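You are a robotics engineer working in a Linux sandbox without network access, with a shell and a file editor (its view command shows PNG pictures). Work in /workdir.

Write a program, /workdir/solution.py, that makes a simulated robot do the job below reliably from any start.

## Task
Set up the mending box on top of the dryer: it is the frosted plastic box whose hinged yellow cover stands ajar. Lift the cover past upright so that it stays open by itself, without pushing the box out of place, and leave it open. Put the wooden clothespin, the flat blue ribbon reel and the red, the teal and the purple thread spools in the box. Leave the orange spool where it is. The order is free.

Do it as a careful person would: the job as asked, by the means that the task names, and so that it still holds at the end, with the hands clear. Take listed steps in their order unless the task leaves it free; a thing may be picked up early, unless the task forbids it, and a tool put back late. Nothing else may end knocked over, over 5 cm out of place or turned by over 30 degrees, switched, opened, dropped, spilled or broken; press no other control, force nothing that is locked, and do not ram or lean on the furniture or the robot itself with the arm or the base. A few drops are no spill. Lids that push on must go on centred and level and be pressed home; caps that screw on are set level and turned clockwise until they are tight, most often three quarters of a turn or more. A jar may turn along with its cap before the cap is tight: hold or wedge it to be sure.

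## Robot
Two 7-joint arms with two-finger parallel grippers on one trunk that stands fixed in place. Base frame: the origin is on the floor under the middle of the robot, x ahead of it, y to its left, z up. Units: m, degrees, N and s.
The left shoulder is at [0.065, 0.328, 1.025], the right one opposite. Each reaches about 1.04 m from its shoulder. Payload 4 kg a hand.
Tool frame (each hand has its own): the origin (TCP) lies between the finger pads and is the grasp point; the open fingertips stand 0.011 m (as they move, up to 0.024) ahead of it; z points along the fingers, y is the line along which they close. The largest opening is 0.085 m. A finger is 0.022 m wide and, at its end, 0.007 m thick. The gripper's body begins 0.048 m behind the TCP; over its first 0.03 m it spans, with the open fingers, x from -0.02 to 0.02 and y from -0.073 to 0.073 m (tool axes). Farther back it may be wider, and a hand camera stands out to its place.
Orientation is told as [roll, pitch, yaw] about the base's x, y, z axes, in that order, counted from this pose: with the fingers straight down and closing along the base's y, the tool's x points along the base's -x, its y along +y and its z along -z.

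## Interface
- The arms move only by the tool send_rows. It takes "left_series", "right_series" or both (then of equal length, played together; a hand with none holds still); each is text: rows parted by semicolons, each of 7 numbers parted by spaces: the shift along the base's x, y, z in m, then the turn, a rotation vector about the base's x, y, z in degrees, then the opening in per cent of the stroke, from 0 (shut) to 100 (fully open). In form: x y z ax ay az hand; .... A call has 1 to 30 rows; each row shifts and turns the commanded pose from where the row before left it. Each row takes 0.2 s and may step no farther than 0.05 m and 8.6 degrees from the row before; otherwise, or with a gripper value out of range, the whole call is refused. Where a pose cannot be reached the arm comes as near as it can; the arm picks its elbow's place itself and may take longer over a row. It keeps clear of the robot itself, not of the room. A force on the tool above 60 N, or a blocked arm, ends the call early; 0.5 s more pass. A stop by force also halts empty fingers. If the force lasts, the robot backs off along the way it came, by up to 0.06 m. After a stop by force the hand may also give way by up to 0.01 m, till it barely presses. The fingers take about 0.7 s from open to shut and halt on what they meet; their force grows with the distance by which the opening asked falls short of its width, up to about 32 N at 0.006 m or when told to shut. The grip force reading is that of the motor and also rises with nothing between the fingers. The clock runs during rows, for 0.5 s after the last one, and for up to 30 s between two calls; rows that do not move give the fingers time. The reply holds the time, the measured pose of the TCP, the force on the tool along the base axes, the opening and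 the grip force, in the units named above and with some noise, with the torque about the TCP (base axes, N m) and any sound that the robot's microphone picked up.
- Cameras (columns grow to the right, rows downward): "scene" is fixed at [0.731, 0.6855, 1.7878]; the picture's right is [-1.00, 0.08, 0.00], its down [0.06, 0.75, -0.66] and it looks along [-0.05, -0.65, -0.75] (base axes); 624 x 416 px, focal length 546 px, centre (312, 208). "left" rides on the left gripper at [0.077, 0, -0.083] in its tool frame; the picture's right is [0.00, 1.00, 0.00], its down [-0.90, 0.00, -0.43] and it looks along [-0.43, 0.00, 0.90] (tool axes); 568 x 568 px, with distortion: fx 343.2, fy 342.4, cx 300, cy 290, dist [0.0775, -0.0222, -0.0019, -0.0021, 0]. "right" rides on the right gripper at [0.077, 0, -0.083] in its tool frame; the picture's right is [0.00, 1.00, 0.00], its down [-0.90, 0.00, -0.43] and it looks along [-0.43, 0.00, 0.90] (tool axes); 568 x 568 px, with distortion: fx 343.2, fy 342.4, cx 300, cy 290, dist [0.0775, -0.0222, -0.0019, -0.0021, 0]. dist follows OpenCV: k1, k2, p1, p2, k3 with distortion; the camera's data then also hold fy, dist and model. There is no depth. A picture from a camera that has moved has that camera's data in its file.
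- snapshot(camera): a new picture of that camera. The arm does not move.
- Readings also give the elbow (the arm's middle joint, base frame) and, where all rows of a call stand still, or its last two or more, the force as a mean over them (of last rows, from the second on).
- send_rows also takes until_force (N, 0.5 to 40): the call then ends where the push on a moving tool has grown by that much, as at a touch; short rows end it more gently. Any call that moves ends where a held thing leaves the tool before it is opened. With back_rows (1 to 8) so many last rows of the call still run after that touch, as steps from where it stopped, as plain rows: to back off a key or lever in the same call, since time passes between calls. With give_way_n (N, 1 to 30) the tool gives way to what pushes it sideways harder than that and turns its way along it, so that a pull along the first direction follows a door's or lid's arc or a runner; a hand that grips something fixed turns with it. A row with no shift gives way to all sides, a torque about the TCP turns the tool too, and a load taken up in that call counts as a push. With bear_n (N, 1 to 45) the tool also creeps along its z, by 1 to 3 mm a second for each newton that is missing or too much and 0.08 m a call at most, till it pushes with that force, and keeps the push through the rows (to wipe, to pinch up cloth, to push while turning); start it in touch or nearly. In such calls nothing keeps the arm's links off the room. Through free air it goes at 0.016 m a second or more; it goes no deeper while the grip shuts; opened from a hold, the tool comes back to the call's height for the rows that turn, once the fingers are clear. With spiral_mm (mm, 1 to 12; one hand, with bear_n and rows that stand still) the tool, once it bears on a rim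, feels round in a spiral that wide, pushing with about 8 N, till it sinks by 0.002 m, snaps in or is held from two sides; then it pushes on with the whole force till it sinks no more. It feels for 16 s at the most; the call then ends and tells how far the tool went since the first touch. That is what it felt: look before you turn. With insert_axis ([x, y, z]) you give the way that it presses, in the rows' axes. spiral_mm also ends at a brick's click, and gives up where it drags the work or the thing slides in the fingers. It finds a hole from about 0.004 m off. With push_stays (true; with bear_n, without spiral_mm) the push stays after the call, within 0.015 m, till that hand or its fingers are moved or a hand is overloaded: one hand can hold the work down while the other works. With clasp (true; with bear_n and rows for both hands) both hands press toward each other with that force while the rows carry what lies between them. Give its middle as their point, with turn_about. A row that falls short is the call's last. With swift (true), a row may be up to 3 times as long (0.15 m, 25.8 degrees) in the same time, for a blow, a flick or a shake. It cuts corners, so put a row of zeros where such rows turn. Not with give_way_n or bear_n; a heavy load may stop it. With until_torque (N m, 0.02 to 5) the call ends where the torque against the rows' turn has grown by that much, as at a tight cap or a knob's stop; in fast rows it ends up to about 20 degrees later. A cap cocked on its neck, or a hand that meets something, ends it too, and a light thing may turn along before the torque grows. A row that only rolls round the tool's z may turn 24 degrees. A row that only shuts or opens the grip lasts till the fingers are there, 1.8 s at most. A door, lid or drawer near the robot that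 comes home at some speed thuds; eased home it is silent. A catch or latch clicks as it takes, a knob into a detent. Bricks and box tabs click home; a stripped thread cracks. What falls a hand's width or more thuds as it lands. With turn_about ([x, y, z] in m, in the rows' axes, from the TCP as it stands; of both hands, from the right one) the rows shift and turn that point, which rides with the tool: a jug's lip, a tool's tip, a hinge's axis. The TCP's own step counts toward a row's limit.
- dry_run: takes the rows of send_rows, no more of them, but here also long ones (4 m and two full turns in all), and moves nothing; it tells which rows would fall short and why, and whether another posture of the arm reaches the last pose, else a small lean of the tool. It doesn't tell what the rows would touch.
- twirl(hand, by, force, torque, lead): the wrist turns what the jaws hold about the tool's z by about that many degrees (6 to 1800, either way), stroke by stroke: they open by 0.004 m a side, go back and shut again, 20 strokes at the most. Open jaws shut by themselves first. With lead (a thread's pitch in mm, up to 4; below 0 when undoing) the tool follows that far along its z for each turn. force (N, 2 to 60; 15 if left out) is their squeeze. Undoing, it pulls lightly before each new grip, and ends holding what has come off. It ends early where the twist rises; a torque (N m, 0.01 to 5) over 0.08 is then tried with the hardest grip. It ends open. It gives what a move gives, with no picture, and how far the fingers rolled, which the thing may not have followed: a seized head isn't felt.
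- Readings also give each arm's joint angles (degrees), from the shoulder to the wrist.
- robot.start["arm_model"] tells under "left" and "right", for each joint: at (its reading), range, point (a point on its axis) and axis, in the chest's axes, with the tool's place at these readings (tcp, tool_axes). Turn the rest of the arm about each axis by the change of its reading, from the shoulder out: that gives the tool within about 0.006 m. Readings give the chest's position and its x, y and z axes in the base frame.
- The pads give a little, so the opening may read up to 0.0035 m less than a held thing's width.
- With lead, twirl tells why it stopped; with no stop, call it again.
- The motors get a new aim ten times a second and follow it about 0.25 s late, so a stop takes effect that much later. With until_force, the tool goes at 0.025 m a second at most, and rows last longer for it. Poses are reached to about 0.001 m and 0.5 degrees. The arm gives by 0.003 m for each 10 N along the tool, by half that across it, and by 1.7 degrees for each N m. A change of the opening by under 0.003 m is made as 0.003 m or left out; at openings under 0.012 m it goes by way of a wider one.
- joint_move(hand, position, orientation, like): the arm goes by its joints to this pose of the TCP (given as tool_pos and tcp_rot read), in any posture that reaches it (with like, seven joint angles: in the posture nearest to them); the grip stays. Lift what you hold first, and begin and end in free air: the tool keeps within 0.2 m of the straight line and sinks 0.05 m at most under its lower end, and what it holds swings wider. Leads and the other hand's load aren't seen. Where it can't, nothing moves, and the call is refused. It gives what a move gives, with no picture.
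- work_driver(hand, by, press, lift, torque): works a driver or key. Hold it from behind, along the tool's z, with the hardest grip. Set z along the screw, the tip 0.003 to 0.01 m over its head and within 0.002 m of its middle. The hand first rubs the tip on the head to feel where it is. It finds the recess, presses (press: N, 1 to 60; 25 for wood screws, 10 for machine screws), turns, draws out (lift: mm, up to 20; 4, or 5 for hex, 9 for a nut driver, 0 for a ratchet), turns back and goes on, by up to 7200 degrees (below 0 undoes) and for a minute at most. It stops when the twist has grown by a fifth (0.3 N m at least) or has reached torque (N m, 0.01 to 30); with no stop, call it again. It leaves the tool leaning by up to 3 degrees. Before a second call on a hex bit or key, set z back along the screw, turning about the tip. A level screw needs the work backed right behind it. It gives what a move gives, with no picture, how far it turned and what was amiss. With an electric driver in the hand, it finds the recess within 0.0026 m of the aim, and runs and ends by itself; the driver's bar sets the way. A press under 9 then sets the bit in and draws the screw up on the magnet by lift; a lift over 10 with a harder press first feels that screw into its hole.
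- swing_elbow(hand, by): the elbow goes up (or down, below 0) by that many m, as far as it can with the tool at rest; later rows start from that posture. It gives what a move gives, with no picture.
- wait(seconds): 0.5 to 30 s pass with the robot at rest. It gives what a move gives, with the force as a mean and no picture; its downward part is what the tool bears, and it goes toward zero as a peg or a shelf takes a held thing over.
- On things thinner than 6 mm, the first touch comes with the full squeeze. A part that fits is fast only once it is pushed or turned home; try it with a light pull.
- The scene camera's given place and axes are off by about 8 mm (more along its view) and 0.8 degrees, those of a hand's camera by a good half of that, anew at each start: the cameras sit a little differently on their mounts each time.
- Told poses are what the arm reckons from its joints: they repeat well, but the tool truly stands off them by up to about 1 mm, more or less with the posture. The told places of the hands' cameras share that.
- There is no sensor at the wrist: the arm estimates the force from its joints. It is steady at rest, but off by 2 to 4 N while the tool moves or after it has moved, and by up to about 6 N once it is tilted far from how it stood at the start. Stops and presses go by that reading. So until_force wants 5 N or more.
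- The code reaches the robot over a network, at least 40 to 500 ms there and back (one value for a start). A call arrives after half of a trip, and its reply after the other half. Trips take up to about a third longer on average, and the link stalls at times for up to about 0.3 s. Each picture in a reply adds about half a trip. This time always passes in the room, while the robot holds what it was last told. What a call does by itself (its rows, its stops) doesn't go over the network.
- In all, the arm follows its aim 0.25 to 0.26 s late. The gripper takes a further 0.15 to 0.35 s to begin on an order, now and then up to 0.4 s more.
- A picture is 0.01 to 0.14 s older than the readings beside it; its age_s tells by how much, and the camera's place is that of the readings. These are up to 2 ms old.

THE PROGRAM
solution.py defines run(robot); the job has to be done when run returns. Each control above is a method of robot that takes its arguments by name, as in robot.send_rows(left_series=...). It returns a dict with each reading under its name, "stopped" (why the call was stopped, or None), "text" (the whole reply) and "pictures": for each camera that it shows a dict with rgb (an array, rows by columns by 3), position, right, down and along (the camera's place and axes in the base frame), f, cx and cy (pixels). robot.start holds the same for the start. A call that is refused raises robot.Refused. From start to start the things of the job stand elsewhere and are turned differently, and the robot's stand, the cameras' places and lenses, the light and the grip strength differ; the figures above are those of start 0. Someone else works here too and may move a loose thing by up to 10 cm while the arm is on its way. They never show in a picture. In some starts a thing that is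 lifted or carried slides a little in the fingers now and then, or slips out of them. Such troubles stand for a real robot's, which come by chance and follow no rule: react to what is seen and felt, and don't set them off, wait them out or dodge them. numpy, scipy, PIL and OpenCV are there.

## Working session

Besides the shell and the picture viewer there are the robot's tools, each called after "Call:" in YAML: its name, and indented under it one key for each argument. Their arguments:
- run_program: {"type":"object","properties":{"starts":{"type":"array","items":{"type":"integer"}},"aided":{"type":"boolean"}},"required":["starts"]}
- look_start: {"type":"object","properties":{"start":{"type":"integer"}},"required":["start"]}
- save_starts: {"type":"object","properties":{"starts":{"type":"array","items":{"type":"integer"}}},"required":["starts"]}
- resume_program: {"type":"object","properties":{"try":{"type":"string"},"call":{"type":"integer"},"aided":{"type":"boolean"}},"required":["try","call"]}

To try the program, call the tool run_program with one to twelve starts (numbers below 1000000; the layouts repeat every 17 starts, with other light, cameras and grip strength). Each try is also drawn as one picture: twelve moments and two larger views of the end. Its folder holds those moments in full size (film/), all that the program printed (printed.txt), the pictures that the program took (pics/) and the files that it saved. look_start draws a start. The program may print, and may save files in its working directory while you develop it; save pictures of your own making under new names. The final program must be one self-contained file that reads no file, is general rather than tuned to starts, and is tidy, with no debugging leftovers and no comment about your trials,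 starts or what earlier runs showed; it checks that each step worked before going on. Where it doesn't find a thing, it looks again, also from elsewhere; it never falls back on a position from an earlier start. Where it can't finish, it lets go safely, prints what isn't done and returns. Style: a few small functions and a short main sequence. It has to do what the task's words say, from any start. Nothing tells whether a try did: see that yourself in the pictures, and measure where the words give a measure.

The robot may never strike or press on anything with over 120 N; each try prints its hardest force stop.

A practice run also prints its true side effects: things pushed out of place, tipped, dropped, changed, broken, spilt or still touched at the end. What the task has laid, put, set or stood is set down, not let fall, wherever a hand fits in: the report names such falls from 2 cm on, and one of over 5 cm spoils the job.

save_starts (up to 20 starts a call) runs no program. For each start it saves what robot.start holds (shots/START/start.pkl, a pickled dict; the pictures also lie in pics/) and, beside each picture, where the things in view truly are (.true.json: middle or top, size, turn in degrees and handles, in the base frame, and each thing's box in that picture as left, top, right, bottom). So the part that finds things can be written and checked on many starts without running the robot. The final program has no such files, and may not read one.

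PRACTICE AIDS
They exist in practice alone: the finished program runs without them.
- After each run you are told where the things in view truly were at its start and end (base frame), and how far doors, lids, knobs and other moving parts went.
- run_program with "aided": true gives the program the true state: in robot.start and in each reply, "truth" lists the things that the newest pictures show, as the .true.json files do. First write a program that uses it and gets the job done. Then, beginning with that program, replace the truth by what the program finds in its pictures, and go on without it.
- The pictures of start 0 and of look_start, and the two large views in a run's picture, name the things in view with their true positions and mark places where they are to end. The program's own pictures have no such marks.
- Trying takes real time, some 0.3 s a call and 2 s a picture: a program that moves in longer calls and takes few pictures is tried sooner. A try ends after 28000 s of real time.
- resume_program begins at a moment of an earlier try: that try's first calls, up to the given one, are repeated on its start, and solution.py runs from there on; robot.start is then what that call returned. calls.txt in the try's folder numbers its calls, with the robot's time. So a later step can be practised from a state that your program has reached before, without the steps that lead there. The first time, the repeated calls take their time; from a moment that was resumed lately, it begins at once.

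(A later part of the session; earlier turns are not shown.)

View /workdir/dev/m0.png

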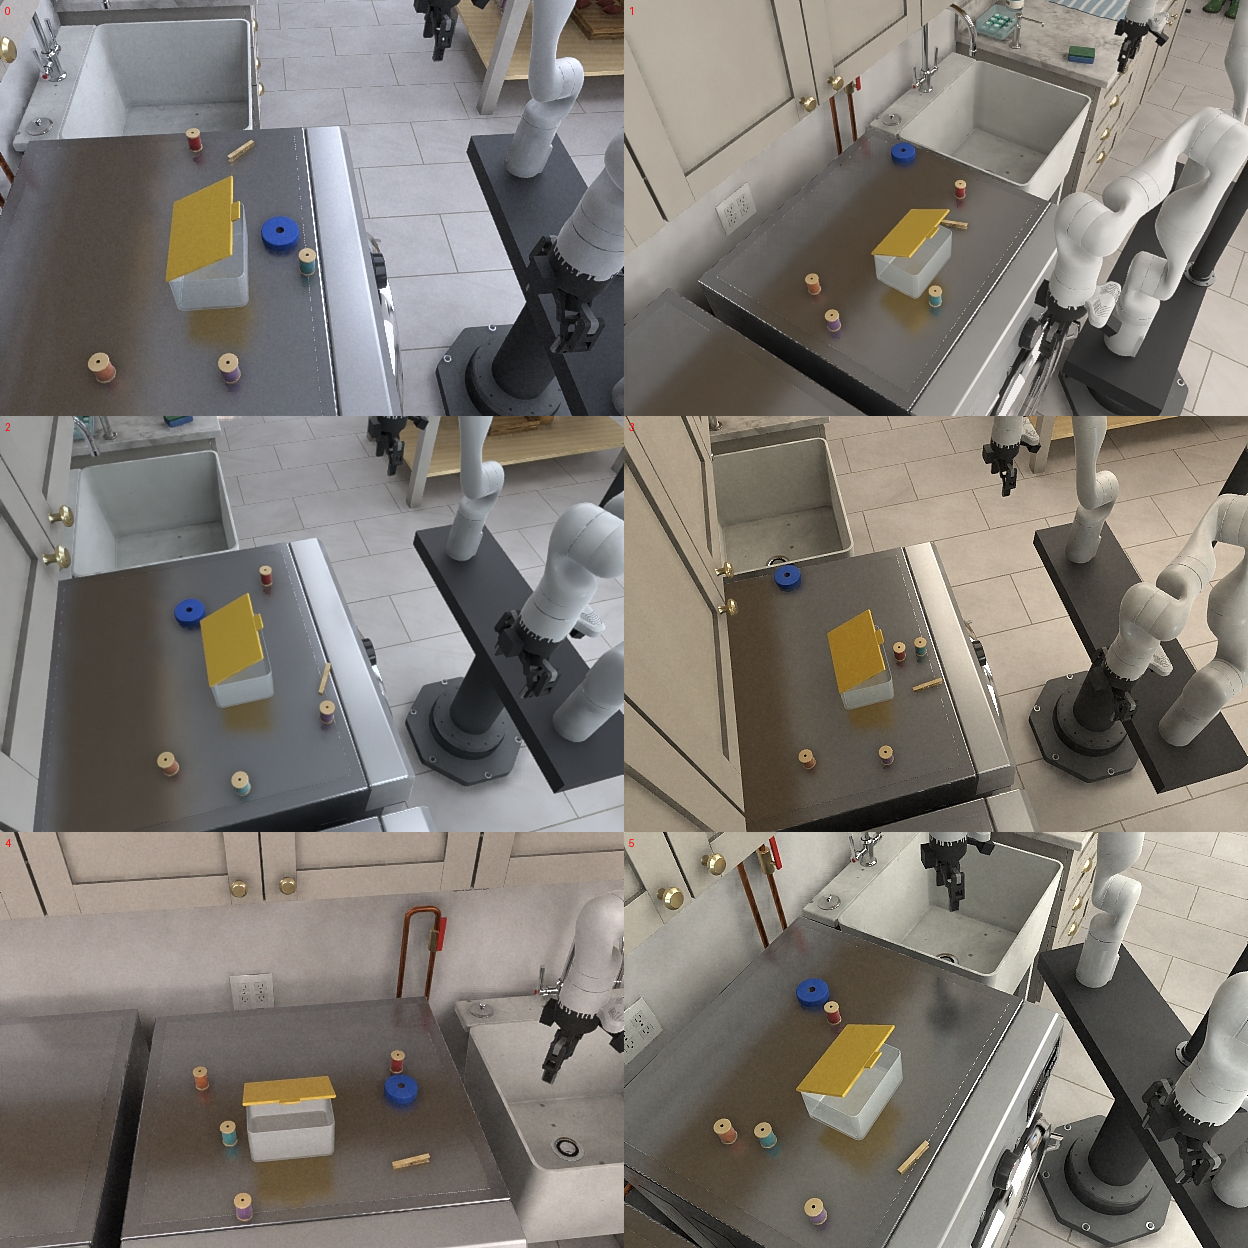

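View /workdir/dev/m1.png

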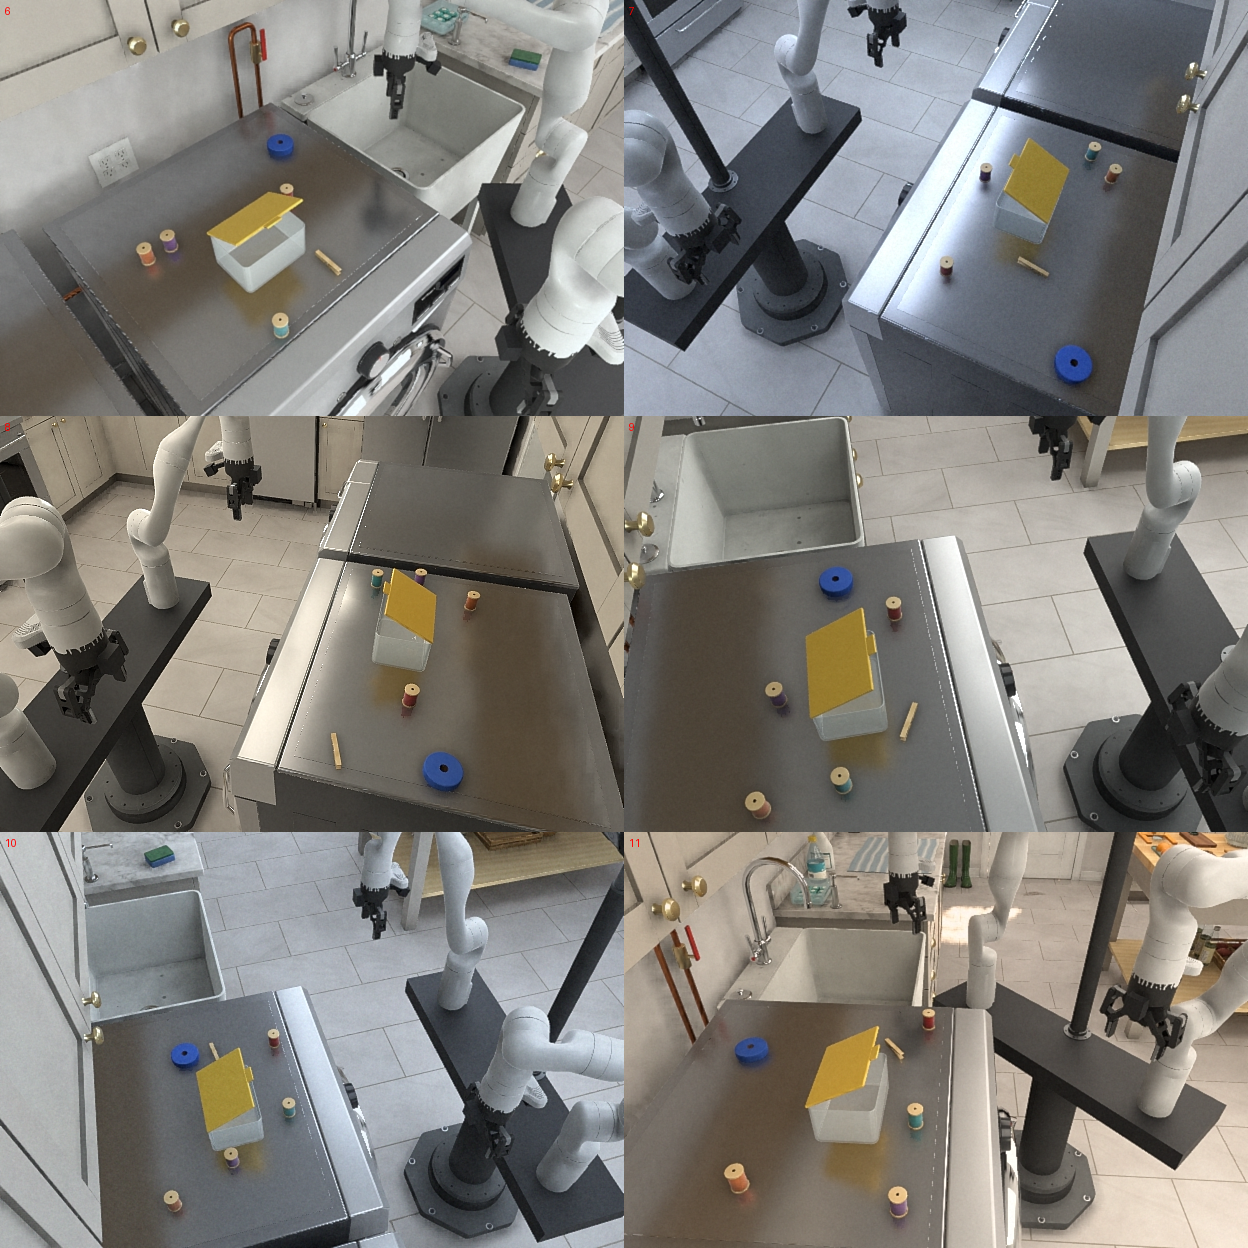

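View /workdir/dev/m2.png

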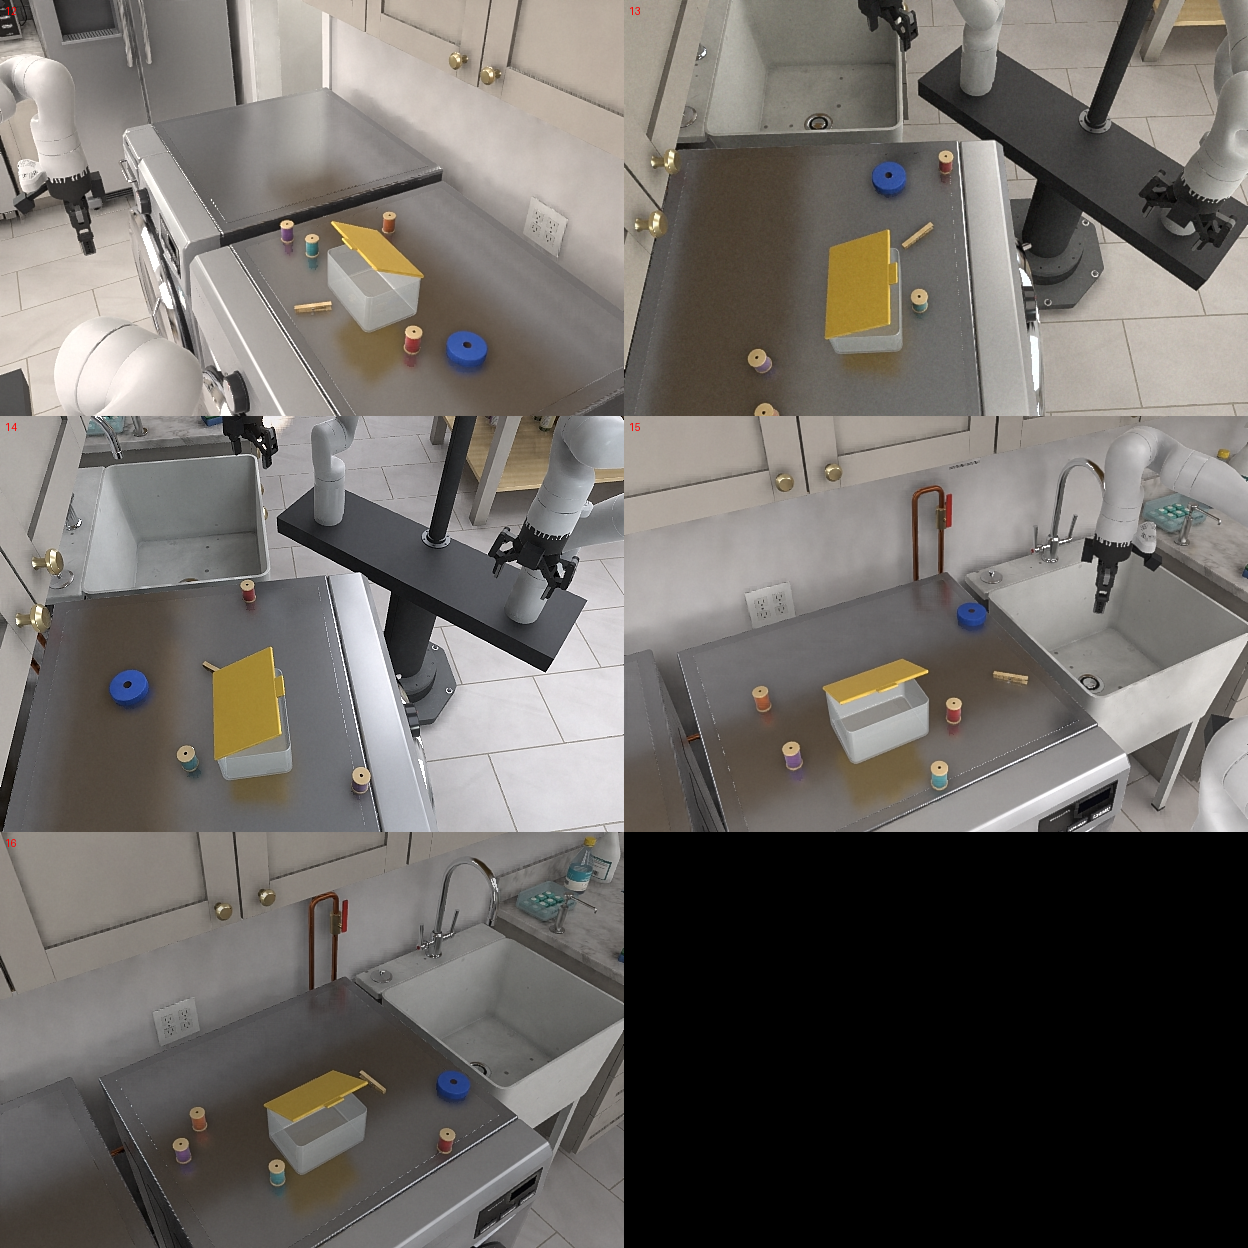

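```bash
cd /workdir && python3 -c "
import json,pickle
for s in range(17):
    d=pickle.load(open(f'shots/{s}/start.pkl','rb'))
    c=d['pictures']['scene']
    print('---',s,'cam',c['position'],c['along'],c['f'], d['left_tool_pos'], d['chest position'])
    for t in json.load(open(f'shots/{s}/pics/000_scene.true.json'))['things']:
        if 'key' in t['name']: continue
        print('  ',t['name'],t['centre'],t.get('size',''),t.get('yaw',''),t.get('tilt',''),t.get('axis',''),t.get('pivot',''),t.get('now',''),t.get('handles',''), '' if 'box' in t else 'NOBOX')
"
```

```text
--- 0 cam [0.731  0.6855 1.7878] [-0.0512 -0.6546 -0.7542] 546.3 [0.3733, 0.3356, 1.1291] [0.0, -0.0, 1.0249]
   freezer box lid [0.856, 0.12, 1.105]    [0.0, 1.0, 0.0] [0.912, 0.12, 1.074] 28.8 [[0.796, 0.12, 1.138]] 
   clothespin [0.802, -0.182, 0.983] [0.009, 0.072, 0.006] 136.0 0     
   freezer box [0.85, 0.12, 1.025] [0.16, 0.12, 0.09] -90.0 0     
   ribbon reel [0.73, 0.052, 0.99] [0.07, 0.061, 0.02] 158.0 0     
   thread spool [0.819, 0.317, 1.002] [0.03, 0.03, 0.044] 148.0 0     
   thread spool [0.9, -0.206, 1.002] [0.03, 0.03, 0.044] -45.0 0     
   thread spool [0.686, 0.13, 1.002] [0.03, 0.03, 0.044] -52.0 0     
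   dryer program dial [0.546, 0.091, 0.902]    [1.0, 0.0, -0.09] [0.559, 0.091, 0.901] 0.0 [[0.542, 0.091, 0.902]] 
--- 1 cam [0.0519 1.2671 2.076 ] [ 0.3716 -0.59   -0.7168] 571.5 [0.1634, 0.6548, 1.1289] [0.0, -0.0001, 1.0248]
   freezer box lid [0.556, 0.57, 1.105]    [0.0, 1.0, 0.0] [0.612, 0.57, 1.074] 28.8 [[0.496, 0.57, 1.138]] 
   clothespin [0.54, 0.405, 0.983] [0.009, 0.072, 0.006] -73.0 0     
   freezer box [0.55, 0.57, 1.025] [0.16, 0.12, 0.09] -90.0 0     
   ribbon reel [0.806, 0.245, 0.99] [0.07, 0.061, 0.02] 114.0 0     
   thread spool [0.609, 0.802, 1.002] [0.03, 0.03, 0.044] -44.0 0     
   thread spool [0.582, 0.3, 1.002] [0.03, 0.03, 0.044] 86.0 0     
   thread spool [0.454, 0.629, 1.002] [0.03, 0.03, 0.044] 99.0 0     
   dryer program dial [0.246, 0.541, 0.902]    [1.0, 0.0, -0.09] [0.259, 0.541, 0.901] 0.0 [[0.242, 0.541, 0.902]] 
   utility sponge [0.6, -0.63, 0.931]        
--- 2 cam [0.8334 0.6809 1.8424] [-0.1556 -0.5881 -0.7936] 470.8 [0.3733, 0.3355, 1.1292] [0.0, -0.0, 1.0248]
   freezer box lid [0.856, 0.12, 1.105]    [0.0, 1.0, 0.0] [0.912, 0.12, 1.074] 28.8 [[0.796, 0.12, 1.138]] 
   clothespin [0.68, 0.186, 0.983] [0.009, 0.072, 0.006] -29.0 0     NOBOX
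   freezer box [0.85, 0.12, 1.025] [0.16, 0.12, 0.09] -90.0 0     
   ribbon reel [0.939, -0.065, 0.99] [0.07, 0.061, 0.02] -108.0 0     
   thread spool [0.699, 0.27, 1.002] [0.03, 0.03, 0.044] -68.0 0     
   thread spool [0.745, -0.125, 1.002] [0.03, 0.03, 0.044] -126.0 0     
   thread spool [0.886, 0.369, 1.002] [0.03, 0.03, 0.044] -36.0 0     
   clothespin jaw [0.681, 0.188, 0.991]    [0.88, -0.48, 0.0] [0.68, 0.186, 0.987] -0.0 [[0.666, 0.161, 0.995]] 
   dryer program dial [0.546, 0.091, 0.902]    [1.0, 0.0, -0.09] [0.559, 0.091, 0.901] 0.0 [[0.542, 0.091, 0.902]] 
--- 3 cam [0.8539 0.7623 2.2152] [-0.1482 -0.5364 -0.8308] 571.5 [0.3742, 0.3356, 1.1298] [0.0001, 0.0002, 1.0249]
   freezer box lid [0.856, 0.07, 1.105]    [0.0, 1.0, 0.0] [0.912, 0.07, 1.074] 28.8 [[0.796, 0.07, 1.138]] 
   clothespin [0.708, 0.138, 0.983] [0.009, 0.072, 0.006] -86.0 0     
   freezer box [0.85, 0.07, 1.025] [0.16, 0.12, 0.09] -90.0 0     
   ribbon reel [0.986, -0.277, 0.99] [0.07, 0.061, 0.02] 124.0 0     
   thread spool [0.842, 0.288, 1.002] [0.03, 0.03, 0.044] -65.0 0     
   thread spool [0.752, 0.039, 1.002] [0.03, 0.03, 0.044] 66.0 0     
   thread spool [0.699, 0.039, 1.002] [0.03, 0.03, 0.044] -101.0 0     
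   dryer program dial [0.546, 0.041, 0.902]    [1.0, 0.0, -0.09] [0.559, 0.041, 0.901] 0.0 [[0.542, 0.041, 0.902]] 
   clothespin jaw [0.71, 0.138, 0.991]    [0.07, -1.0, 0.0] [0.708, 0.138, 0.987] -0.0 [[0.679, 0.136, 0.995]] 
--- 4 cam [0.3636 0.546  1.8747] [ 0.4595 -0.571  -0.6803] 571.5 [0.374, 0.3356, 1.1295] [0.0001, 0.0001, 1.0249]
   freezer box lid [0.867, 0.01, 1.105]    [0.71, 0.71, 0.0] [0.907, -0.03, 1.074] 28.8 [[0.825, 0.052, 1.138]] 
   clothespin [0.641, -0.074, 0.983] [0.009, 0.072, 0.006] -38.0 0     
   freezer box [0.863, 0.014, 1.025] [0.16, 0.12, 0.09] -135.0 0     
   ribbon reel [0.756, -0.22, 0.99] [0.07, 0.061, 0.02] 54.0 0     
   thread spool [0.812, 0.197, 1.002] [0.03, 0.03, 0.044] 103.0 0     
   thread spool [0.8, -0.273, 1.002] [0.03, 0.03, 0.044] 9.0 0     
   thread spool [0.948, 0.098, 1.002] [0.03, 0.03, 0.044] 158.0 0     
   clothespin jaw [0.643, -0.072, 0.991]    [0.78, -0.62, 0.0] [0.641, -0.074, 0.987] -0.0 [[0.623, -0.097, 0.995]] 
   dryer program dial [0.627, 0.209, 0.902]    [0.7, -0.7, -0.09] [0.636, 0.2, 0.901] 0.0 [[0.625, 0.211, 0.902]] NOBOX
--- 5 cam [0.8084 0.585  1.8861] [-0.1755 -0.5764 -0.7981] 548.1 [0.3738, 0.3353, 1.1291] [0.0, 0.0, 1.0247]
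   freezer box lid [0.796, 0.01, 1.105]    [0.71, 0.71, 0.0] [0.836, -0.03, 1.074] 28.8 [[0.754, 0.052, 1.138]] 
   clothespin [0.725, 0.17, 0.983] [0.009, 0.072, 0.006] -59.0 0     
   freezer box [0.792, 0.014, 1.025] [0.16, 0.12, 0.09] -135.0 0     
   ribbon reel [0.828, -0.269, 0.99] [0.07, 0.061, 0.02] -52.0 0     
   thread spool [0.904, 0.221, 1.002] [0.03, 0.03, 0.044] 32.0 0     
   thread spool [0.798, -0.187, 1.002] [0.03, 0.03, 0.044] -39.0 0     
   thread spool [0.965, 0.057, 1.002] [0.03, 0.03, 0.044] 24.0 0     
   dryer program dial [0.556, 0.209, 0.902]    [0.7, -0.7, -0.09] [0.565, 0.2, 0.901] 0.0 [[0.554, 0.211, 0.902]] 
   clothespin jaw [0.727, 0.172, 0.991]    [0.51, -0.86, 0.0] [0.725, 0.17, 0.987] -0.0 [[0.7, 0.156, 0.995]] 
   washer water valve [0.835, -0.623, 1.113]    [-0.71, 0.71, 0.0] [0.834, -0.622, 1.08] 0.0 [[0.834, -0.622, 1.135]] 
--- 6 cam [0.6592 0.6478 1.8322] [ 0.0065 -0.6788 -0.7343] 491.2 [0.3738, 0.3352, 1.1297] [0.0, 0.0, 1.0247]
   freezer box lid [0.796, 0.01, 1.105]    [0.71, 0.71, 0.0] [0.836, -0.03, 1.074] 28.8 [[0.754, 0.052, 1.138]] 
   clothespin [0.65, 0.03, 0.983] [0.009, 0.072, 0.006] -138.0 0     
   freezer box [0.792, 0.014, 1.025] [0.16, 0.12, 0.09] -135.0 0     
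   ribbon reel [0.775, -0.342, 0.99] [0.07, 0.061, 0.02] -150.0 0     
   thread spool [0.991, -0.007, 1.002] [0.03, 0.03, 0.044] -24.0 0     
   thread spool [0.746, -0.151, 1.002] [0.03, 0.03, 0.044] 4.0 0     
   thread spool [0.738, 0.19, 1.002] [0.03, 0.03, 0.044] -36.0 0     
   dryer program dial [0.556, 0.209, 0.902]    [0.7, -0.7, -0.09] [0.565, 0.2, 0.901] 0.0 [[0.554, 0.211, 0.902]] 
   clothespin jaw [0.651, 0.029, 0.991]    [-0.74, -0.67, 0.0] [0.65, 0.03, 0.987] -0.0 [[0.631, 0.052, 0.995]] 
   washer water valve [0.835, -0.623, 1.113]    [-0.71, 0.71, 0.0] [0.834, -0.622, 1.08] 0.0 [[0.834, -0.622, 1.135]] 
--- 7 cam [ 0.9256 -0.5723  1.9388] [-0.2456  0.5189 -0.8188] 488.1 [0.3732, 0.335, 1.129] [-0.0001, 0.0001, 1.0248]
   freezer box lid [0.856, 0.12, 1.105]    [0.0, 1.0, 0.0] [0.912, 0.12, 1.074] 28.8 [[0.796, 0.12, 1.138]] 
   clothespin [0.913, -0.021, 0.983] [0.009, 0.072, 0.006] -97.0 0     
   freezer box [0.85, 0.12, 1.025] [0.16, 0.12, 0.09] -90.0 0     
   ribbon reel [1.05, -0.191, 0.99] [0.07, 0.061, 0.02] 135.0 0     
   thread spool [0.724, 0.171, 1.002] [0.03, 0.03, 0.044] -118.0 0     
   thread spool [0.743, -0.106, 1.002] [0.03, 0.03, 0.044] -165.0 0     
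   thread spool [0.946, 0.35, 1.002] [0.03, 0.03, 0.044] 170.0 0     
   dryer program dial [0.546, 0.091, 0.902]    [1.0, 0.0, -0.09] [0.559, 0.091, 0.901] 0.0 [[0.542, 0.091, 0.902]] 
--- 8 cam [ 0.8177 -0.7251  1.7432] [-0.178   0.7247 -0.6657] 458.7 [0.3734, 0.3354, 1.1289] [-0.0, 0.0002, 1.0248]
   freezer box lid [0.856, 0.07, 1.105]    [0.0, 1.0, 0.0] [0.912, 0.07, 1.074] 28.8 [[0.796, 0.07, 1.138]] 
   clothespin [0.76, -0.252, 0.983] [0.009, 0.072, 0.006] 20.0 0     
   freezer box [0.85, 0.07, 1.025] [0.16, 0.12, 0.09] -90.0 0     
   ribbon reel [0.956, -0.248, 0.99] [0.07, 0.061, 0.02] -59.0 0     
   thread spool [0.874, 0.314, 1.002] [0.03, 0.03, 0.044] -48.0 0     
   thread spool [0.884, -0.099, 1.002] [0.03, 0.03, 0.044] 100.0 0     
   thread spool [0.762, 0.282, 1.002] [0.03, 0.03, 0.044] -44.0 0     
   dryer program dial [0.546, 0.041, 0.902]    [1.0, 0.0, -0.09] [0.559, 0.041, 0.901] 0.0 [[0.542, 0.041, 0.902]] 
   clothespin jaw [0.759, -0.25, 0.991]    [0.94, 0.34, 0.0] [0.76, -0.252, 0.987] -0.0 [[0.77, -0.279, 0.995]] 
--- 9 cam [0.7765 0.5967 1.8902] [-0.1078 -0.5815 -0.8064] 571.5 [0.3732, 0.3354, 1.1295] [-0.0002, -0.0, 1.0247]
   freezer box lid [0.856, 0.07, 1.105]    [0.0, 1.0, 0.0] [0.912, 0.07, 1.074] 28.8 [[0.796, 0.07, 1.138]] 
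   clothespin [0.753, 0.139, 0.983] [0.009, 0.072, 0.006] 153.0 0     
   freezer box [0.85, 0.07, 1.025] [0.16, 0.12, 0.09] -90.0 0     
   ribbon reel [0.855, -0.206, 0.99] [0.07, 0.061, 0.02] -146.0 0     
   thread spool [0.979, 0.053, 1.002] [0.03, 0.03, 0.044] -17.0 0     
   thread spool [0.746, -0.102, 1.002] [0.03, 0.03, 0.044] 9.0 0     
   thread spool [0.877, 0.233, 1.002] [0.03, 0.03, 0.044] 33.0 0     
   dryer program dial [0.546, 0.041, 0.902]    [1.0, 0.0, -0.09] [0.559, 0.041, 0.901] 0.0 [[0.542, 0.041, 0.902]] 
--- 10 cam [0.8686 0.8044 2.1499] [-0.1714 -0.6017 -0.7801] 571.5 [0.3743, 0.3353, 1.1291] [-0.0001, 0.0, 1.0246]
   freezer box lid [0.856, 0.07, 1.105]    [0.0, 1.0, 0.0] [0.912, 0.07, 1.074] 28.8 [[0.796, 0.07, 1.138]] 
   freezer box [0.85, 0.07, 1.025] [0.16, 0.12, 0.09] -90.0 0     
   ribbon reel [0.933, -0.137, 0.99] [0.07, 0.061, 0.02] 161.0 0     
   thread spool [0.872, 0.185, 1.002] [0.03, 0.03, 0.044] 178.0 0     
   thread spool [0.704, -0.12, 1.002] [0.03, 0.03, 0.044] 162.0 0     
   thread spool [0.718, 0.093, 1.002] [0.03, 0.03, 0.044] 119.0 0     
   dryer program dial [0.546, 0.041, 0.902]    [1.0, 0.0, -0.09] [0.559, 0.041, 0.901] 0.0 [[0.542, 0.041, 0.902]] 
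--- 11 cam [1.1089 0.5879 1.6642] [-0.5259 -0.5881 -0.6145] 472.6 [0.3736, 0.3359, 1.1297] [-0.0003, 0.0001, 1.0247]
   freezer box lid [0.796, 0.01, 1.105]    [0.71, 0.71, 0.0] [0.836, -0.03, 1.074] 28.8 [[0.754, 0.052, 1.138]] 
   clothespin [0.615, -0.085, 0.983] [0.009, 0.072, 0.006] 172.0 0     
   freezer box [0.792, 0.014, 1.025] [0.16, 0.12, 0.09] -135.0 0     
   ribbon reel [0.863, -0.29, 0.99] [0.07, 0.061, 0.02] -73.0 0     
   thread spool [0.859, 0.241, 1.002] [0.03, 0.03, 0.044] 115.0 0     
   thread spool [0.497, -0.1, 1.002] [0.03, 0.03, 0.044] 31.0 0     
   thread spool [0.721, 0.119, 1.002] [0.03, 0.03, 0.044] -164.0 0     
   dryer program dial [0.556, 0.209, 0.902]    [0.7, -0.7, -0.09] [0.565, 0.2, 0.901] 0.0 [[0.554, 0.211, 0.902]] 
   clothespin jaw [0.615, -0.087, 0.991]    [-0.99, 0.14, 0.0] [0.615, -0.085, 0.987] -0.0 [[0.619, -0.056, 0.995]] 
--- 12 cam [ 0.3738 -0.6404  1.7658] [ 0.3704  0.7355 -0.5673] 571.5 [0.3735, 0.3359, 1.1293] [-0.0002, 0.0001, 1.0247]
   freezer box lid [0.856, 0.07, 1.105]    [0.0, 1.0, 0.0] [0.912, 0.07, 1.074] 28.8 [[0.796, 0.07, 1.138]] 
   clothespin [0.734, 0.096, 0.983] [0.009, 0.072, 0.006] 68.0 0     
   freezer box [0.85, 0.07, 1.025] [0.16, 0.12, 0.09] -90.0 0     
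   ribbon reel [0.927, -0.128, 0.99] [0.07, 0.061, 0.02] 105.0 0     
   thread spool [0.787, 0.329, 1.002] [0.03, 0.03, 0.044] 161.0 0     
   thread spool [0.847, -0.076, 1.002] [0.03, 0.03, 0.044] 81.0 0     
   thread spool [0.813, 0.255, 1.002] [0.03, 0.03, 0.044] -140.0 0     
   dryer program dial [0.546, 0.041, 0.902]    [1.0, 0.0, -0.09] [0.559, 0.041, 0.901] 0.0 [[0.542, 0.041, 0.902]] 
--- 13 cam [0.9905 0.3502 1.968 ] [-0.3854 -0.3481 -0.8546] 571.5 [0.3737, 0.3352, 1.1292] [0.0, -0.0003, 1.025]
   freezer box lid [0.796, 0.01, 1.105]    [0.71, 0.71, 0.0] [0.836, -0.03, 1.074] 28.8 [[0.754, 0.052, 1.138]] 
   clothespin [0.624, -0.023, 0.983] [0.009, 0.072, 0.006] -97.0 0     
   freezer box [0.792, 0.014, 1.025] [0.16, 0.12, 0.09] -135.0 0     
   ribbon reel [0.566, -0.158, 0.99] [0.07, 0.061, 0.02] -171.0 0     
   thread spool [0.984, -0.049, 1.002] [0.03, 0.03, 0.044] 33.0 0     
   thread spool [0.465, -0.092, 1.002] [0.03, 0.03, 0.044] -137.0 0     
   thread spool [0.723, 0.076, 1.002] [0.03, 0.03, 0.044] 140.0 0     
   dryer program dial [0.556, 0.209, 0.902]    [0.7, -0.7, -0.09] [0.565, 0.2, 0.901] 0.0 [[0.554, 0.211, 0.902]] 
   clothespin jaw [0.626, -0.023, 0.991]    [-0.13, -0.99, 0.0] [0.624, -0.023, 0.987] -0.0 [[0.595, -0.019, 0.995]] 
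--- 14 cam [1.1312 0.4199 1.8252] [-0.4979 -0.3767 -0.7811] 514.3 [0.3739, 0.3362, 1.1287] [-0.0, -0.0, 1.0248]
   freezer box lid [0.867, 0.081, 1.105]    [0.71, 0.71, 0.0] [0.907, 0.041, 1.074] 28.8 [[0.825, 0.123, 1.138]] 
   freezer box [0.863, 0.085, 1.025] [0.16, 0.12, 0.09] -135.0 0     
   ribbon reel [0.936, -0.17, 0.99] [0.07, 0.061, 0.02] -42.0 0     
   thread spool [0.826, 0.287, 1.002] [0.03, 0.03, 0.044] -175.0 0     
   thread spool [0.622, -0.144, 1.002] [0.03, 0.03, 0.044] -66.0 0     
   thread spool [0.972, 0.03, 1.002] [0.03, 0.03, 0.044] -93.0 0     
   dryer program dial [0.627, 0.28, 0.902]    [0.7, -0.7, -0.09] [0.636, 0.27, 0.901] 0.0 [[0.625, 0.282, 0.902]] 
--- 15 cam [0.5444 0.6943 1.8351] [ 0.2209 -0.7412 -0.6339] 571.5 [0.3739, 0.3349, 1.1295] [0.0001, 0.0001, 1.025]
   freezer box lid [0.867, 0.01, 1.105]    [0.71, 0.71, 0.0] [0.907, -0.03, 1.074] 28.8 [[0.825, 0.052, 1.138]] 
   clothespin [0.648, -0.19, 0.983] [0.009, 0.072, 0.006] -90.0 0     
   freezer box [0.863, 0.014, 1.025] [0.16, 0.12, 0.09] -135.0 0     
   ribbon reel [0.777, -0.373, 0.99] [0.07, 0.061, 0.02] -103.0 0     
   thread spool [0.98, 0.136, 1.002] [0.03, 0.03, 0.044] -90.0 0     
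   thread spool [0.734, -0.051, 1.002] [0.03, 0.03, 0.044] 106.0 0     
   thread spool [0.718, 0.1, 1.002] [0.03, 0.03, 0.044] -18.0 0     
   clothespin jaw [0.651, -0.19, 0.991]    [-0.01, -1.0, 0.0] [0.648, -0.19, 0.987] -0.0 [[0.62, -0.19, 0.995]] 
   dryer program dial [0.627, 0.209, 0.902]    [0.7, -0.7, -0.09] [0.636, 0.2, 0.901] 0.0 [[0.625, 0.211, 0.902]] NOBOX
--- 16 cam [0.259  0.4772 1.8916] [ 0.6099 -0.416  -0.6745] 571.5 [0.3739, 0.3357, 1.1294] [0.0, -0.0001, 1.0247]
   freezer box lid [0.856, 0.07, 1.105]    [0.0, 1.0, 0.0] [0.912, 0.07, 1.074] 28.8 [[0.796, 0.07, 1.138]] 
   clothespin [0.903, -0.114, 0.983] [0.009, 0.072, 0.006] 98.0 0     
   freezer box [0.85, 0.07, 1.025] [0.16, 0.12, 0.09] -90.0 0     
   ribbon reel [0.797, -0.252, 0.99] [0.07, 0.061, 0.02] -77.0 0     
   thread spool [0.956, 0.31, 1.002] [0.03, 0.03, 0.044] 130.0 0     
   thread spool [0.689, -0.124, 1.002] [0.03, 0.03, 0.044] 94.0 0     
   thread spool [0.811, 0.186, 1.002] [0.03, 0.03, 0.044] 52.0 0     
   dryer program dial [0.546, 0.041, 0.902]    [1.0, 0.0, -0.09] [0.559, 0.041, 0.901] 0.0 [[0.542, 0.041, 0.902]] NOBOX
```

```bash
cd /workdir && python3 -c "
import pickle, numpy as np
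from PIL import Image
def crop(s,b,k):
    d=pickle.load(open(f'shots/{s}/start.pkl','rb'))
    im=Image.fromarray(d['pictures']['scene']['rgb']).crop(b)
    return im.resize((im.width*k,im.height*k),Image.BICUBIC)
W=Image.new('RGB',(1280,1200))
W.paste(crop(12,(270,200,430,350),4),(0,0))
W.paste(crop(12,(0,120,160,270),4),(640,0))
W.paste(crop(15,(180,220,340,370),4),(0,600))
W.paste(crop(8,(0,180,160,330),4),(640,600))
W.save('dev/z.png')
"
```

```text
(no output)
```

View /workdir/dev/z.png

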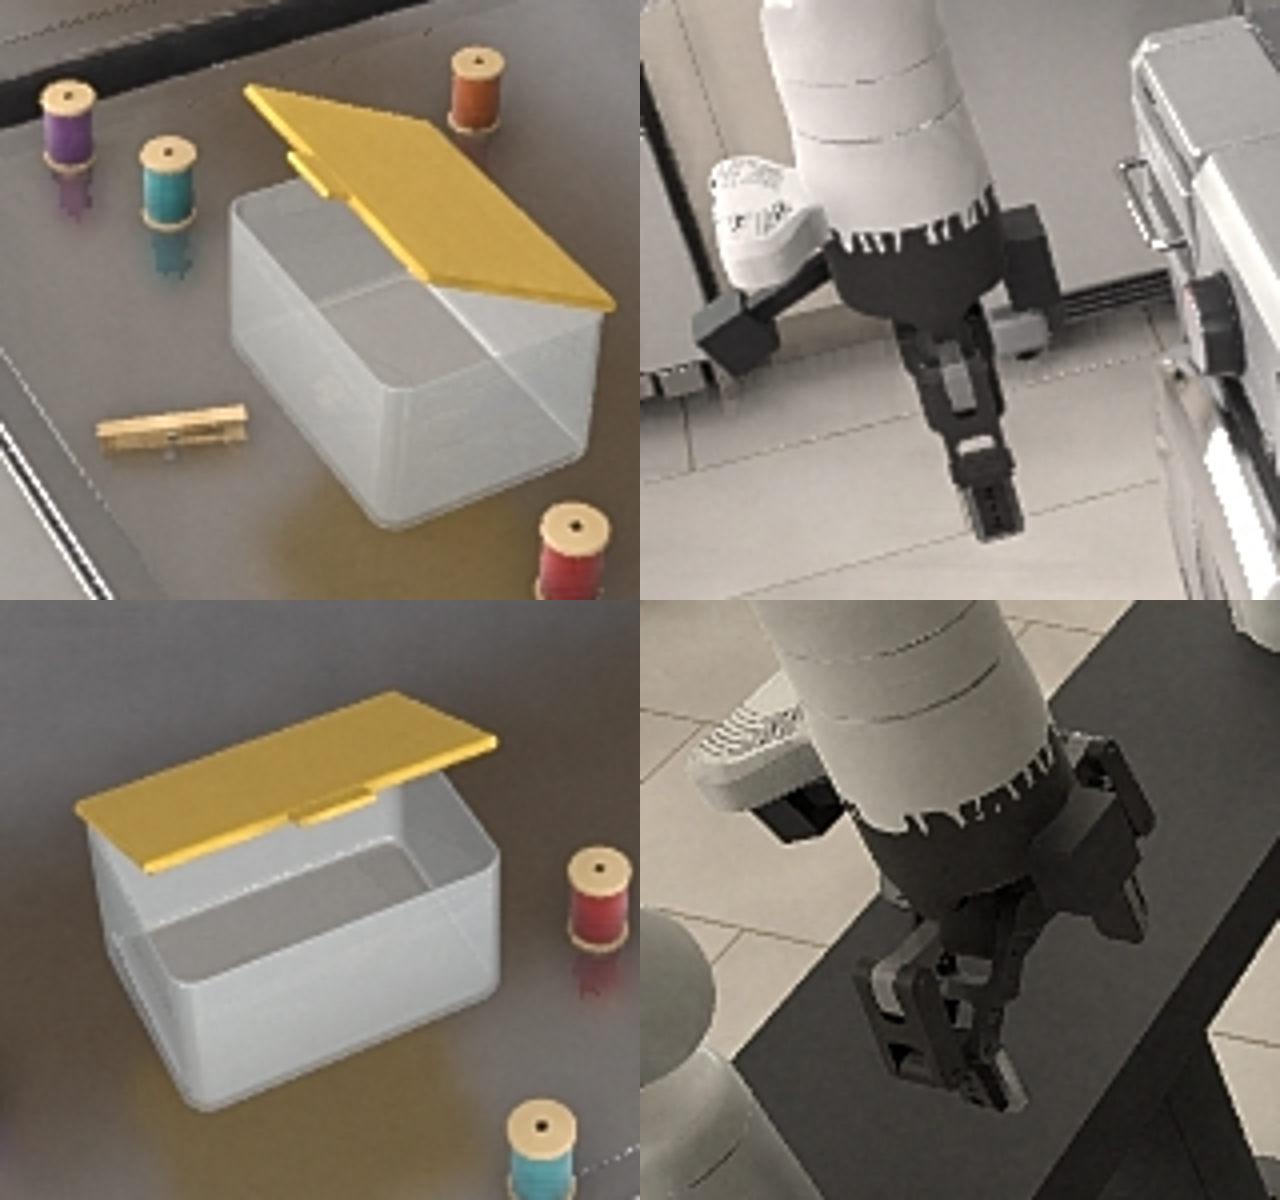

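```bash
cd /workdir && cat > dev/kin.py <<'EOF'
import numpy as np
from scipy.spatial.transform import Rotation as Rot
from scipy.optimize import least_squares
R0 = np.diag([-1., 1., -1.])
def rpy_to_R(rpy): return Rot.from_euler('xyz', rpy, degrees=True).as_matrix() @ R0
def R_to_rpy(R): return Rot.from_matrix(R @ R0).as_euler('xyz', degrees=True)
def frame(z, x):
    z = np.array(z, float); z /= np.linalg.norm(z)
    x = np.array(x, float); x = x - z * (x @ z); x /= np.linalg.norm(x)
    return np.column_stack([x, np.cross(z, x), z])
def tilted(az, tilt):
    """fingers lean away along azimuth az by tilt from straight down, camera on the far/upper side"""
    a, t = np.radians([az, tilt]); h = np.array([np.cos(a), np.sin(a), 0])
    return frame(h * np.sin(t) + np.array([0, 0, -np.cos(t)]), h * np.cos(t) + np.array([0, 0, np.sin(t)]))
class Kin:
    def __init__(s, start, side):
        m = start['arm_model'][side]
        s.at = np.array(m['at']); s.rng = np.array(m['range'])
        s.c = np.array(start['chest position'])
        s.pt = np.array(m['point']); s.ax = np.array(m['axis']); s.ax /= np.linalg.norm(s.ax, axis=1)[:, None]
        s.tcp = np.array(m['tcp']); s.R = Rot.from_matrix(np.array(m['tool_axes']).T).as_matrix()
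    def fk(s, q):
        R = np.eye(3); t = np.zeros(3); pts = []
        for i in range(7):
            pts.append(R @ s.pt[i] + t + s.c)
            Ri = Rot.from_rotvec(s.ax[i] * np.radians(q[i] - s.at[i])).as_matrix()
            t = t + R @ (s.pt[i] - Ri @ s.pt[i]); R = R @ Ri
        return R @ s.tcp + t + s.c, R @ s.R, np.array(pts)
    def ik(s, p, R, q0):
        def f(q):
            pp, RR, _ = s.fk(q)
            return np.r_[(pp - p) * 1000, Rot.from_matrix(RR @ R.T).as_rotvec() * 300, (q - q0) * 0.002]
        r = least_squares(f, np.clip(q0, s.rng[:, 0] + .1, s.rng[:, 1] - .1), bounds=(s.rng[:, 0], s.rng[:, 1]))
        return r.x, np.linalg.norm(r.fun[:6])
EOF
cat > dev/base.py <<'EOF'
import pickle
class Hand:
    def __init__(s, robot, side):
        s.robot, s.side = robot, side; s.take(robot.start); s.grip = 100
        s.kin = Kin(robot.start, side)
    def take(s, r):
        s.r = r; s.p = np.array(r[s.side + '_tool_pos']); s.R = rpy_to_R(r[s.side + '_tcp_rot']); s.q = np.array(r[s.side + '_joint angles'])
        return r
    def rows(s, p, R, grip, step=0.04, turn=8.0, n=1):
        d = np.array(p) - s.p; w = Rot.from_matrix(R @ s.R.T).as_rotvec(degrees=True)
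        n = int(max(n, np.ceil(np.linalg.norm(d) / step), np.ceil(np.linalg.norm(w) / turn)))
        return [' '.join(f'{v:.5f}' for v in [*(d / n), *(w / n), grip])] * n
    def go(s, p=None, R=None, grip=None, step=0.04, n=1, **kw):
        if grip is not None: s.grip = grip
        rows = s.rows(s.p if p is None else p, s.R if R is None else R, s.grip, step, n=n)
        for i in range(0, len(rows), 30):
            r = s.take(s.robot.send_rows(**{s.side + '_series': ';'.join(rows[i:i + 30])}, **kw))
            if r['stopped']: print('STOPPED', r['stopped']); break
        return r
    def jump(s, p, R, like=None):
        kw = {} if like is None else {'like': [float(v) for v in like]}
        return s.take(s.robot.joint_move(hand=s.side, position=[float(v) for v in p], orientation=[float(v) for v in R_to_rpy(R)], **kw))
def save(name, obj): pickle.dump(obj, open(name + '.pkl', 'wb'))
EOF
cat > dev/e1.py <<'EOF'
def run(robot):
    L, Rh = Hand(robot, 'left'), Hand(robot, 'right')
    shots = []
    r = L.go(L.p + [0, 0, 0.1]); print(r['text'], list(r.keys()), list(r['pictures']))
    r = L.jump([0.5, 0.17, 1.25], tilted(0, 0)); print(r['text'])
    # right camera looks along +y at the left hand
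    Rr = frame([0, np.cos(np.radians(25.5)), np.sin(np.radians(25.5))], [0, 0, 1])
    r = Rh.jump([0.5, -0.1, 1.29], Rr); print(r['text'])
    for yaw, g in [(0, 100), (45, 100), (90, 100), (90, 80), (90, 35), (90, 10), (135, 35), (180, 35)]:
        r = L.go(R=tilted(yaw, 0), grip=g, n=5); print(yaw, g, L.p, L.q, r['left_opening'])
        s = robot.snapshot(camera='right'); shots.append(s)
        s = robot.snapshot(camera='left'); shots.append(s)
    print(s['text'])
    save('shots', shots)
EOF
cat dev/kin.py dev/base.py dev/e1.py > solution.py
python3 - <<'EOF'
import sys; sys.path.insert(0,'/workdir/dev')
from kin import *
import pickle
d=pickle.load(open('/workdir/shots/0/start.pkl','rb'))
for side in ('left','right'):
    k=Kin(d,side)
    print(k.fk(k.at))
    best=0
    for q4 in (2,5,10,15,20,30):
        q=k.at.copy(); q[3]=q4
        p,R,pts=k.fk(q); print(q4,np.linalg.norm(pts[5]-pts[1]))
EOF
```

```text
(array([0.3734, 0.3354, 1.1292]), array([[-9.99998310e-01,  1.69939967e-03,  7.01442799e-04],
       [ 1.70058967e-03,  9.99997110e-01,  1.69939967e-03],
       [-6.98552812e-04,  1.70058967e-03, -9.99998310e-01]]), array([[0.06  , 0.33  , 0.8965],
       [0.0649, 0.3279, 1.0249],
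       [0.1218, 0.4443, 1.1908],
       [0.1683, 0.5602, 1.3602],
       [0.3028, 0.41  , 1.4134],
       [0.3733, 0.335 , 1.4387],
       [0.3733, 0.3352, 1.2712]]))
2 0.7352411415889055
5 0.7347911023192755
10 0.7329459725901608
15 0.7297354914742628
20 0.7251661665512
30 0.7119908428655819
(array([ 0.3735, -0.3355,  1.1297]), array([[-0.9999974 ,  0.00200131, -0.00109759],
       [ 0.00199867,  0.99999512,  0.00240109],
       [ 0.00110239,  0.00239889, -0.99999652]]), array([[ 0.06  , -0.33  ,  0.8965],
       [ 0.0652, -0.3287,  1.0249],
       [ 0.0954, -0.4219,  1.2112],
       [ 0.1161, -0.5121,  1.4002],
       [ 0.286 , -0.3941,  1.427 ],
       [ 0.374 , -0.3364,  1.4392],
       [ 0.3737, -0.3359,  1.2718]]))
2 0.7352439675022262
5 0.7347994807781932
10 0.7329636141262899
15 0.7297623910683322
20 0.7252023007763618
30 0.7120453032417258
```

Call:
run_program:
  starts: [0]
  aided: true

```text
start 0: the program crashed; ended at 2 s after 2 calls; force stops 0; side effects: none; picture: runs/002_start0/film.png
truly, at the start (base frame, m): freezer box lid middle [0.856, 0.12, 1.105], turned to 28.8 degrees (shut 0.0, open 125.0); clothespin middle [0.802, -0.182, 0.983], turned 136.0 degrees; freezer box middle [0.85, 0.12, 1.025], turned -90.0 degrees; ribbon reel middle [0.73, 0.052, 0.99], turned 158.0 degrees; thread spool middle [0.819, 0.317, 1.002], turned 148.0 degrees; thread spool middle [0.9, -0.206, 1.002], turned -45.0 degrees; thread spool middle [0.686, 0.13, 1.002], turned -52.0 degrees; dryer chime key middle [0.553, -0.196, 0.873], slid to -0.0 (shut 0.0, open 0.002); dryer power key middle [0.553, 0.174, 0.851], slid to -0.0 (shut 0.0, open 0.002); dryer low heat key middle [0.553, -0.139, 0.873], slid to -0.0 (shut 0.0, open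 0.002); washer chime key middle [0.553, 0.54, 0.873], slid to -0.0 (shut 0.0, open 0.002); dryer program dial middle [0.546, 0.091, 0.902], turned to 0.0 degrees (shut 0.0, open 315.0); dryer more dry key middle [0.553, -0.082, 0.873], slid to -0.0 (shut 0.0, open 0.002); washer soak key middle [0.553, 0.597, 0.873], slid to -0.0 (shut 0.0, open 0.002); washer hot key middle [0.553, 0.654, 0.873], slid to -0.0 (shut 0.0, open 0.002)
truly, at the end (base frame, m): freezer box lid middle [0.856, 0.12, 1.105], turned to 28.8 degrees (shut 0.0, open 125.0); clothespin middle [0.802, -0.182, 0.983], turned 136.0 degrees; freezer box middle [0.85, 0.12, 1.025], turned -90.0 degrees; ribbon reel middle [0.73, 0.052, 0.99], turned 158.0 degrees; thread spool middle [0.819, 0.317, 1.002], turned 148.0 degrees; thread spool middle [0.9, -0.206, 1.002], turned -45.0 degrees; thread spool middle [0.686, 0.13, 1.002], turned -52.0 degrees; dryer chime key middle [0.553, -0.196, 0.873], slid to -0.0 (shut 0.0, open 0.002); dryer low heat key middle [0.553, -0.139, 0.873], slid to -0.0 (shut 0.0, open 0.002); dryer more dry key middle [0.553, -0.082, 0.873], slid to -0.0 (shut 0.0, open 0.002); dryer program dial middle [0.546, 0.091, 0.902], turned to 0.0 degrees (shut 0.0, open 315.0); washer chime key middle [0.553, 0.54, 0.873], slid to -0.0 (shut 0.0, open 0.002); dryer power key middle [0.553, 0.174, 0.851], slid to -0.0 (shut 0.0, open 0.002)
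truly, parts that move: freezer box lid turns from 0 (shut) to 125 (open) degrees: 28.8 at the start, 28.8 to 28.8 on the way, 28.8 at the end; dryer chime key slides from 0 (shut) to 2 (open) mm: -0 at the start, -0 to -0 on the way, -0 at the end; dryer power key slides from 0 (shut) to 2 (open) mm: -0 at the start, -0 to -0 on the way, -0 at the end; dryer low heat key slides from 0 (shut) to 2 (open) mm: -0 at the start, -0 to -0 on the way, -0 at the end; washer chime key slides from 0 (shut) to 2 (open) mm: -0 at the start, -0 to -0 on the way, -0 at the end; dryer program dial turns from 0 (shut) to 315 (open) degrees: 0 at the start, 0 to 0 on the way, 0 at the end; dryer more dry key slides from 0 (shut) to 2 (open) mm: -0 at the start, -0 to -0 on the way, -0 at the end; washer soak key slides from 0 (shut) to 2 (open) mm: -0 at the start, -0 to -0 on the way, -0 at the end
time_s: 1.4
left_tool_pos: [0.3735, 0.3353, 1.2289]
left_tcp_rot: [0.0, -0.1, -0.1]
left_wrist_force: [0.8, -0.5, 1.2]
left_moment: [0.16, 0.13, -0.19]
left_opening: 0.0851
left_grip_force: 0.0
left_joint angles: [115.5, -29.8, 65.9, 72.5, 30.7, 117.0, 142.4]
left_elbow: [0.156, 0.51, 1.3928]
right_tool_pos: [0.3735, -0.3354, 1.1297]
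right_tcp_rot: [0.1, 0.0, -0.1]
right_wrist_force: [-0.4, 0.6, 0.2]
right_moment: [-0.07, -0.04, 0.06]
right_opening: 0.0851
right_grip_force: 0.0
right_joint angles: [104.2, -27.7, 70.2, 92.7, 26.0, 96.6, 146.7]
right_elbow: [0.116, -0.5122, 1.4001]
left joints allow a turn about the tool's z of: [30.0, -360.0]
chest position: [0.0, 0.0001, 1.0249]
chest axes: [[1.0, 0.0, 0.0], [0.0, 1.0, -0.0001], [0.0, 0.0001, 1.0]] ['stopped', 'text', 'time_s', 'left_tool_pos', 'left_tcp_rot', 'left_wrist_force', 'left_moment', 'left_opening', 'left_grip_force', 'left_joint angles', 'left_elbow', 'right_tool_pos', 'right_tcp_rot', 'right_wrist_force', 'right_moment', 'right_opening', 'right_grip_force', 'right_joint angles', 'right_elbow', "left joints allow a turn about the tool's z of", 'chest position', 'chest axes', 'truth', 'pictures'] []
Traceback (most recent call last):
  File "solution.py", line 62, in run
    r = L.jump([0.5, 0.17, 1.25], tilted(0, 0)); print(r['text'])
  File "solution.py", line 56, in jump
    return s.take(s.robot.joint_move(hand=s.side, position=[float(v) for v in p], orientation=[float(v) for v in R_to_rpy(R)], **kw))
                  ~~~~~~~~~~~~~~~~~~^^^^^^^^^^^^^^^^^^^^^^^^^^^^^^^^^^^^^^^^^^^^^^^^^^^^^^^^^^^^^^^^^^^^^^^^^^^^^^^^^^^^^^^^^^^^^^^^
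Refused: it found no way there; nothing moved
```

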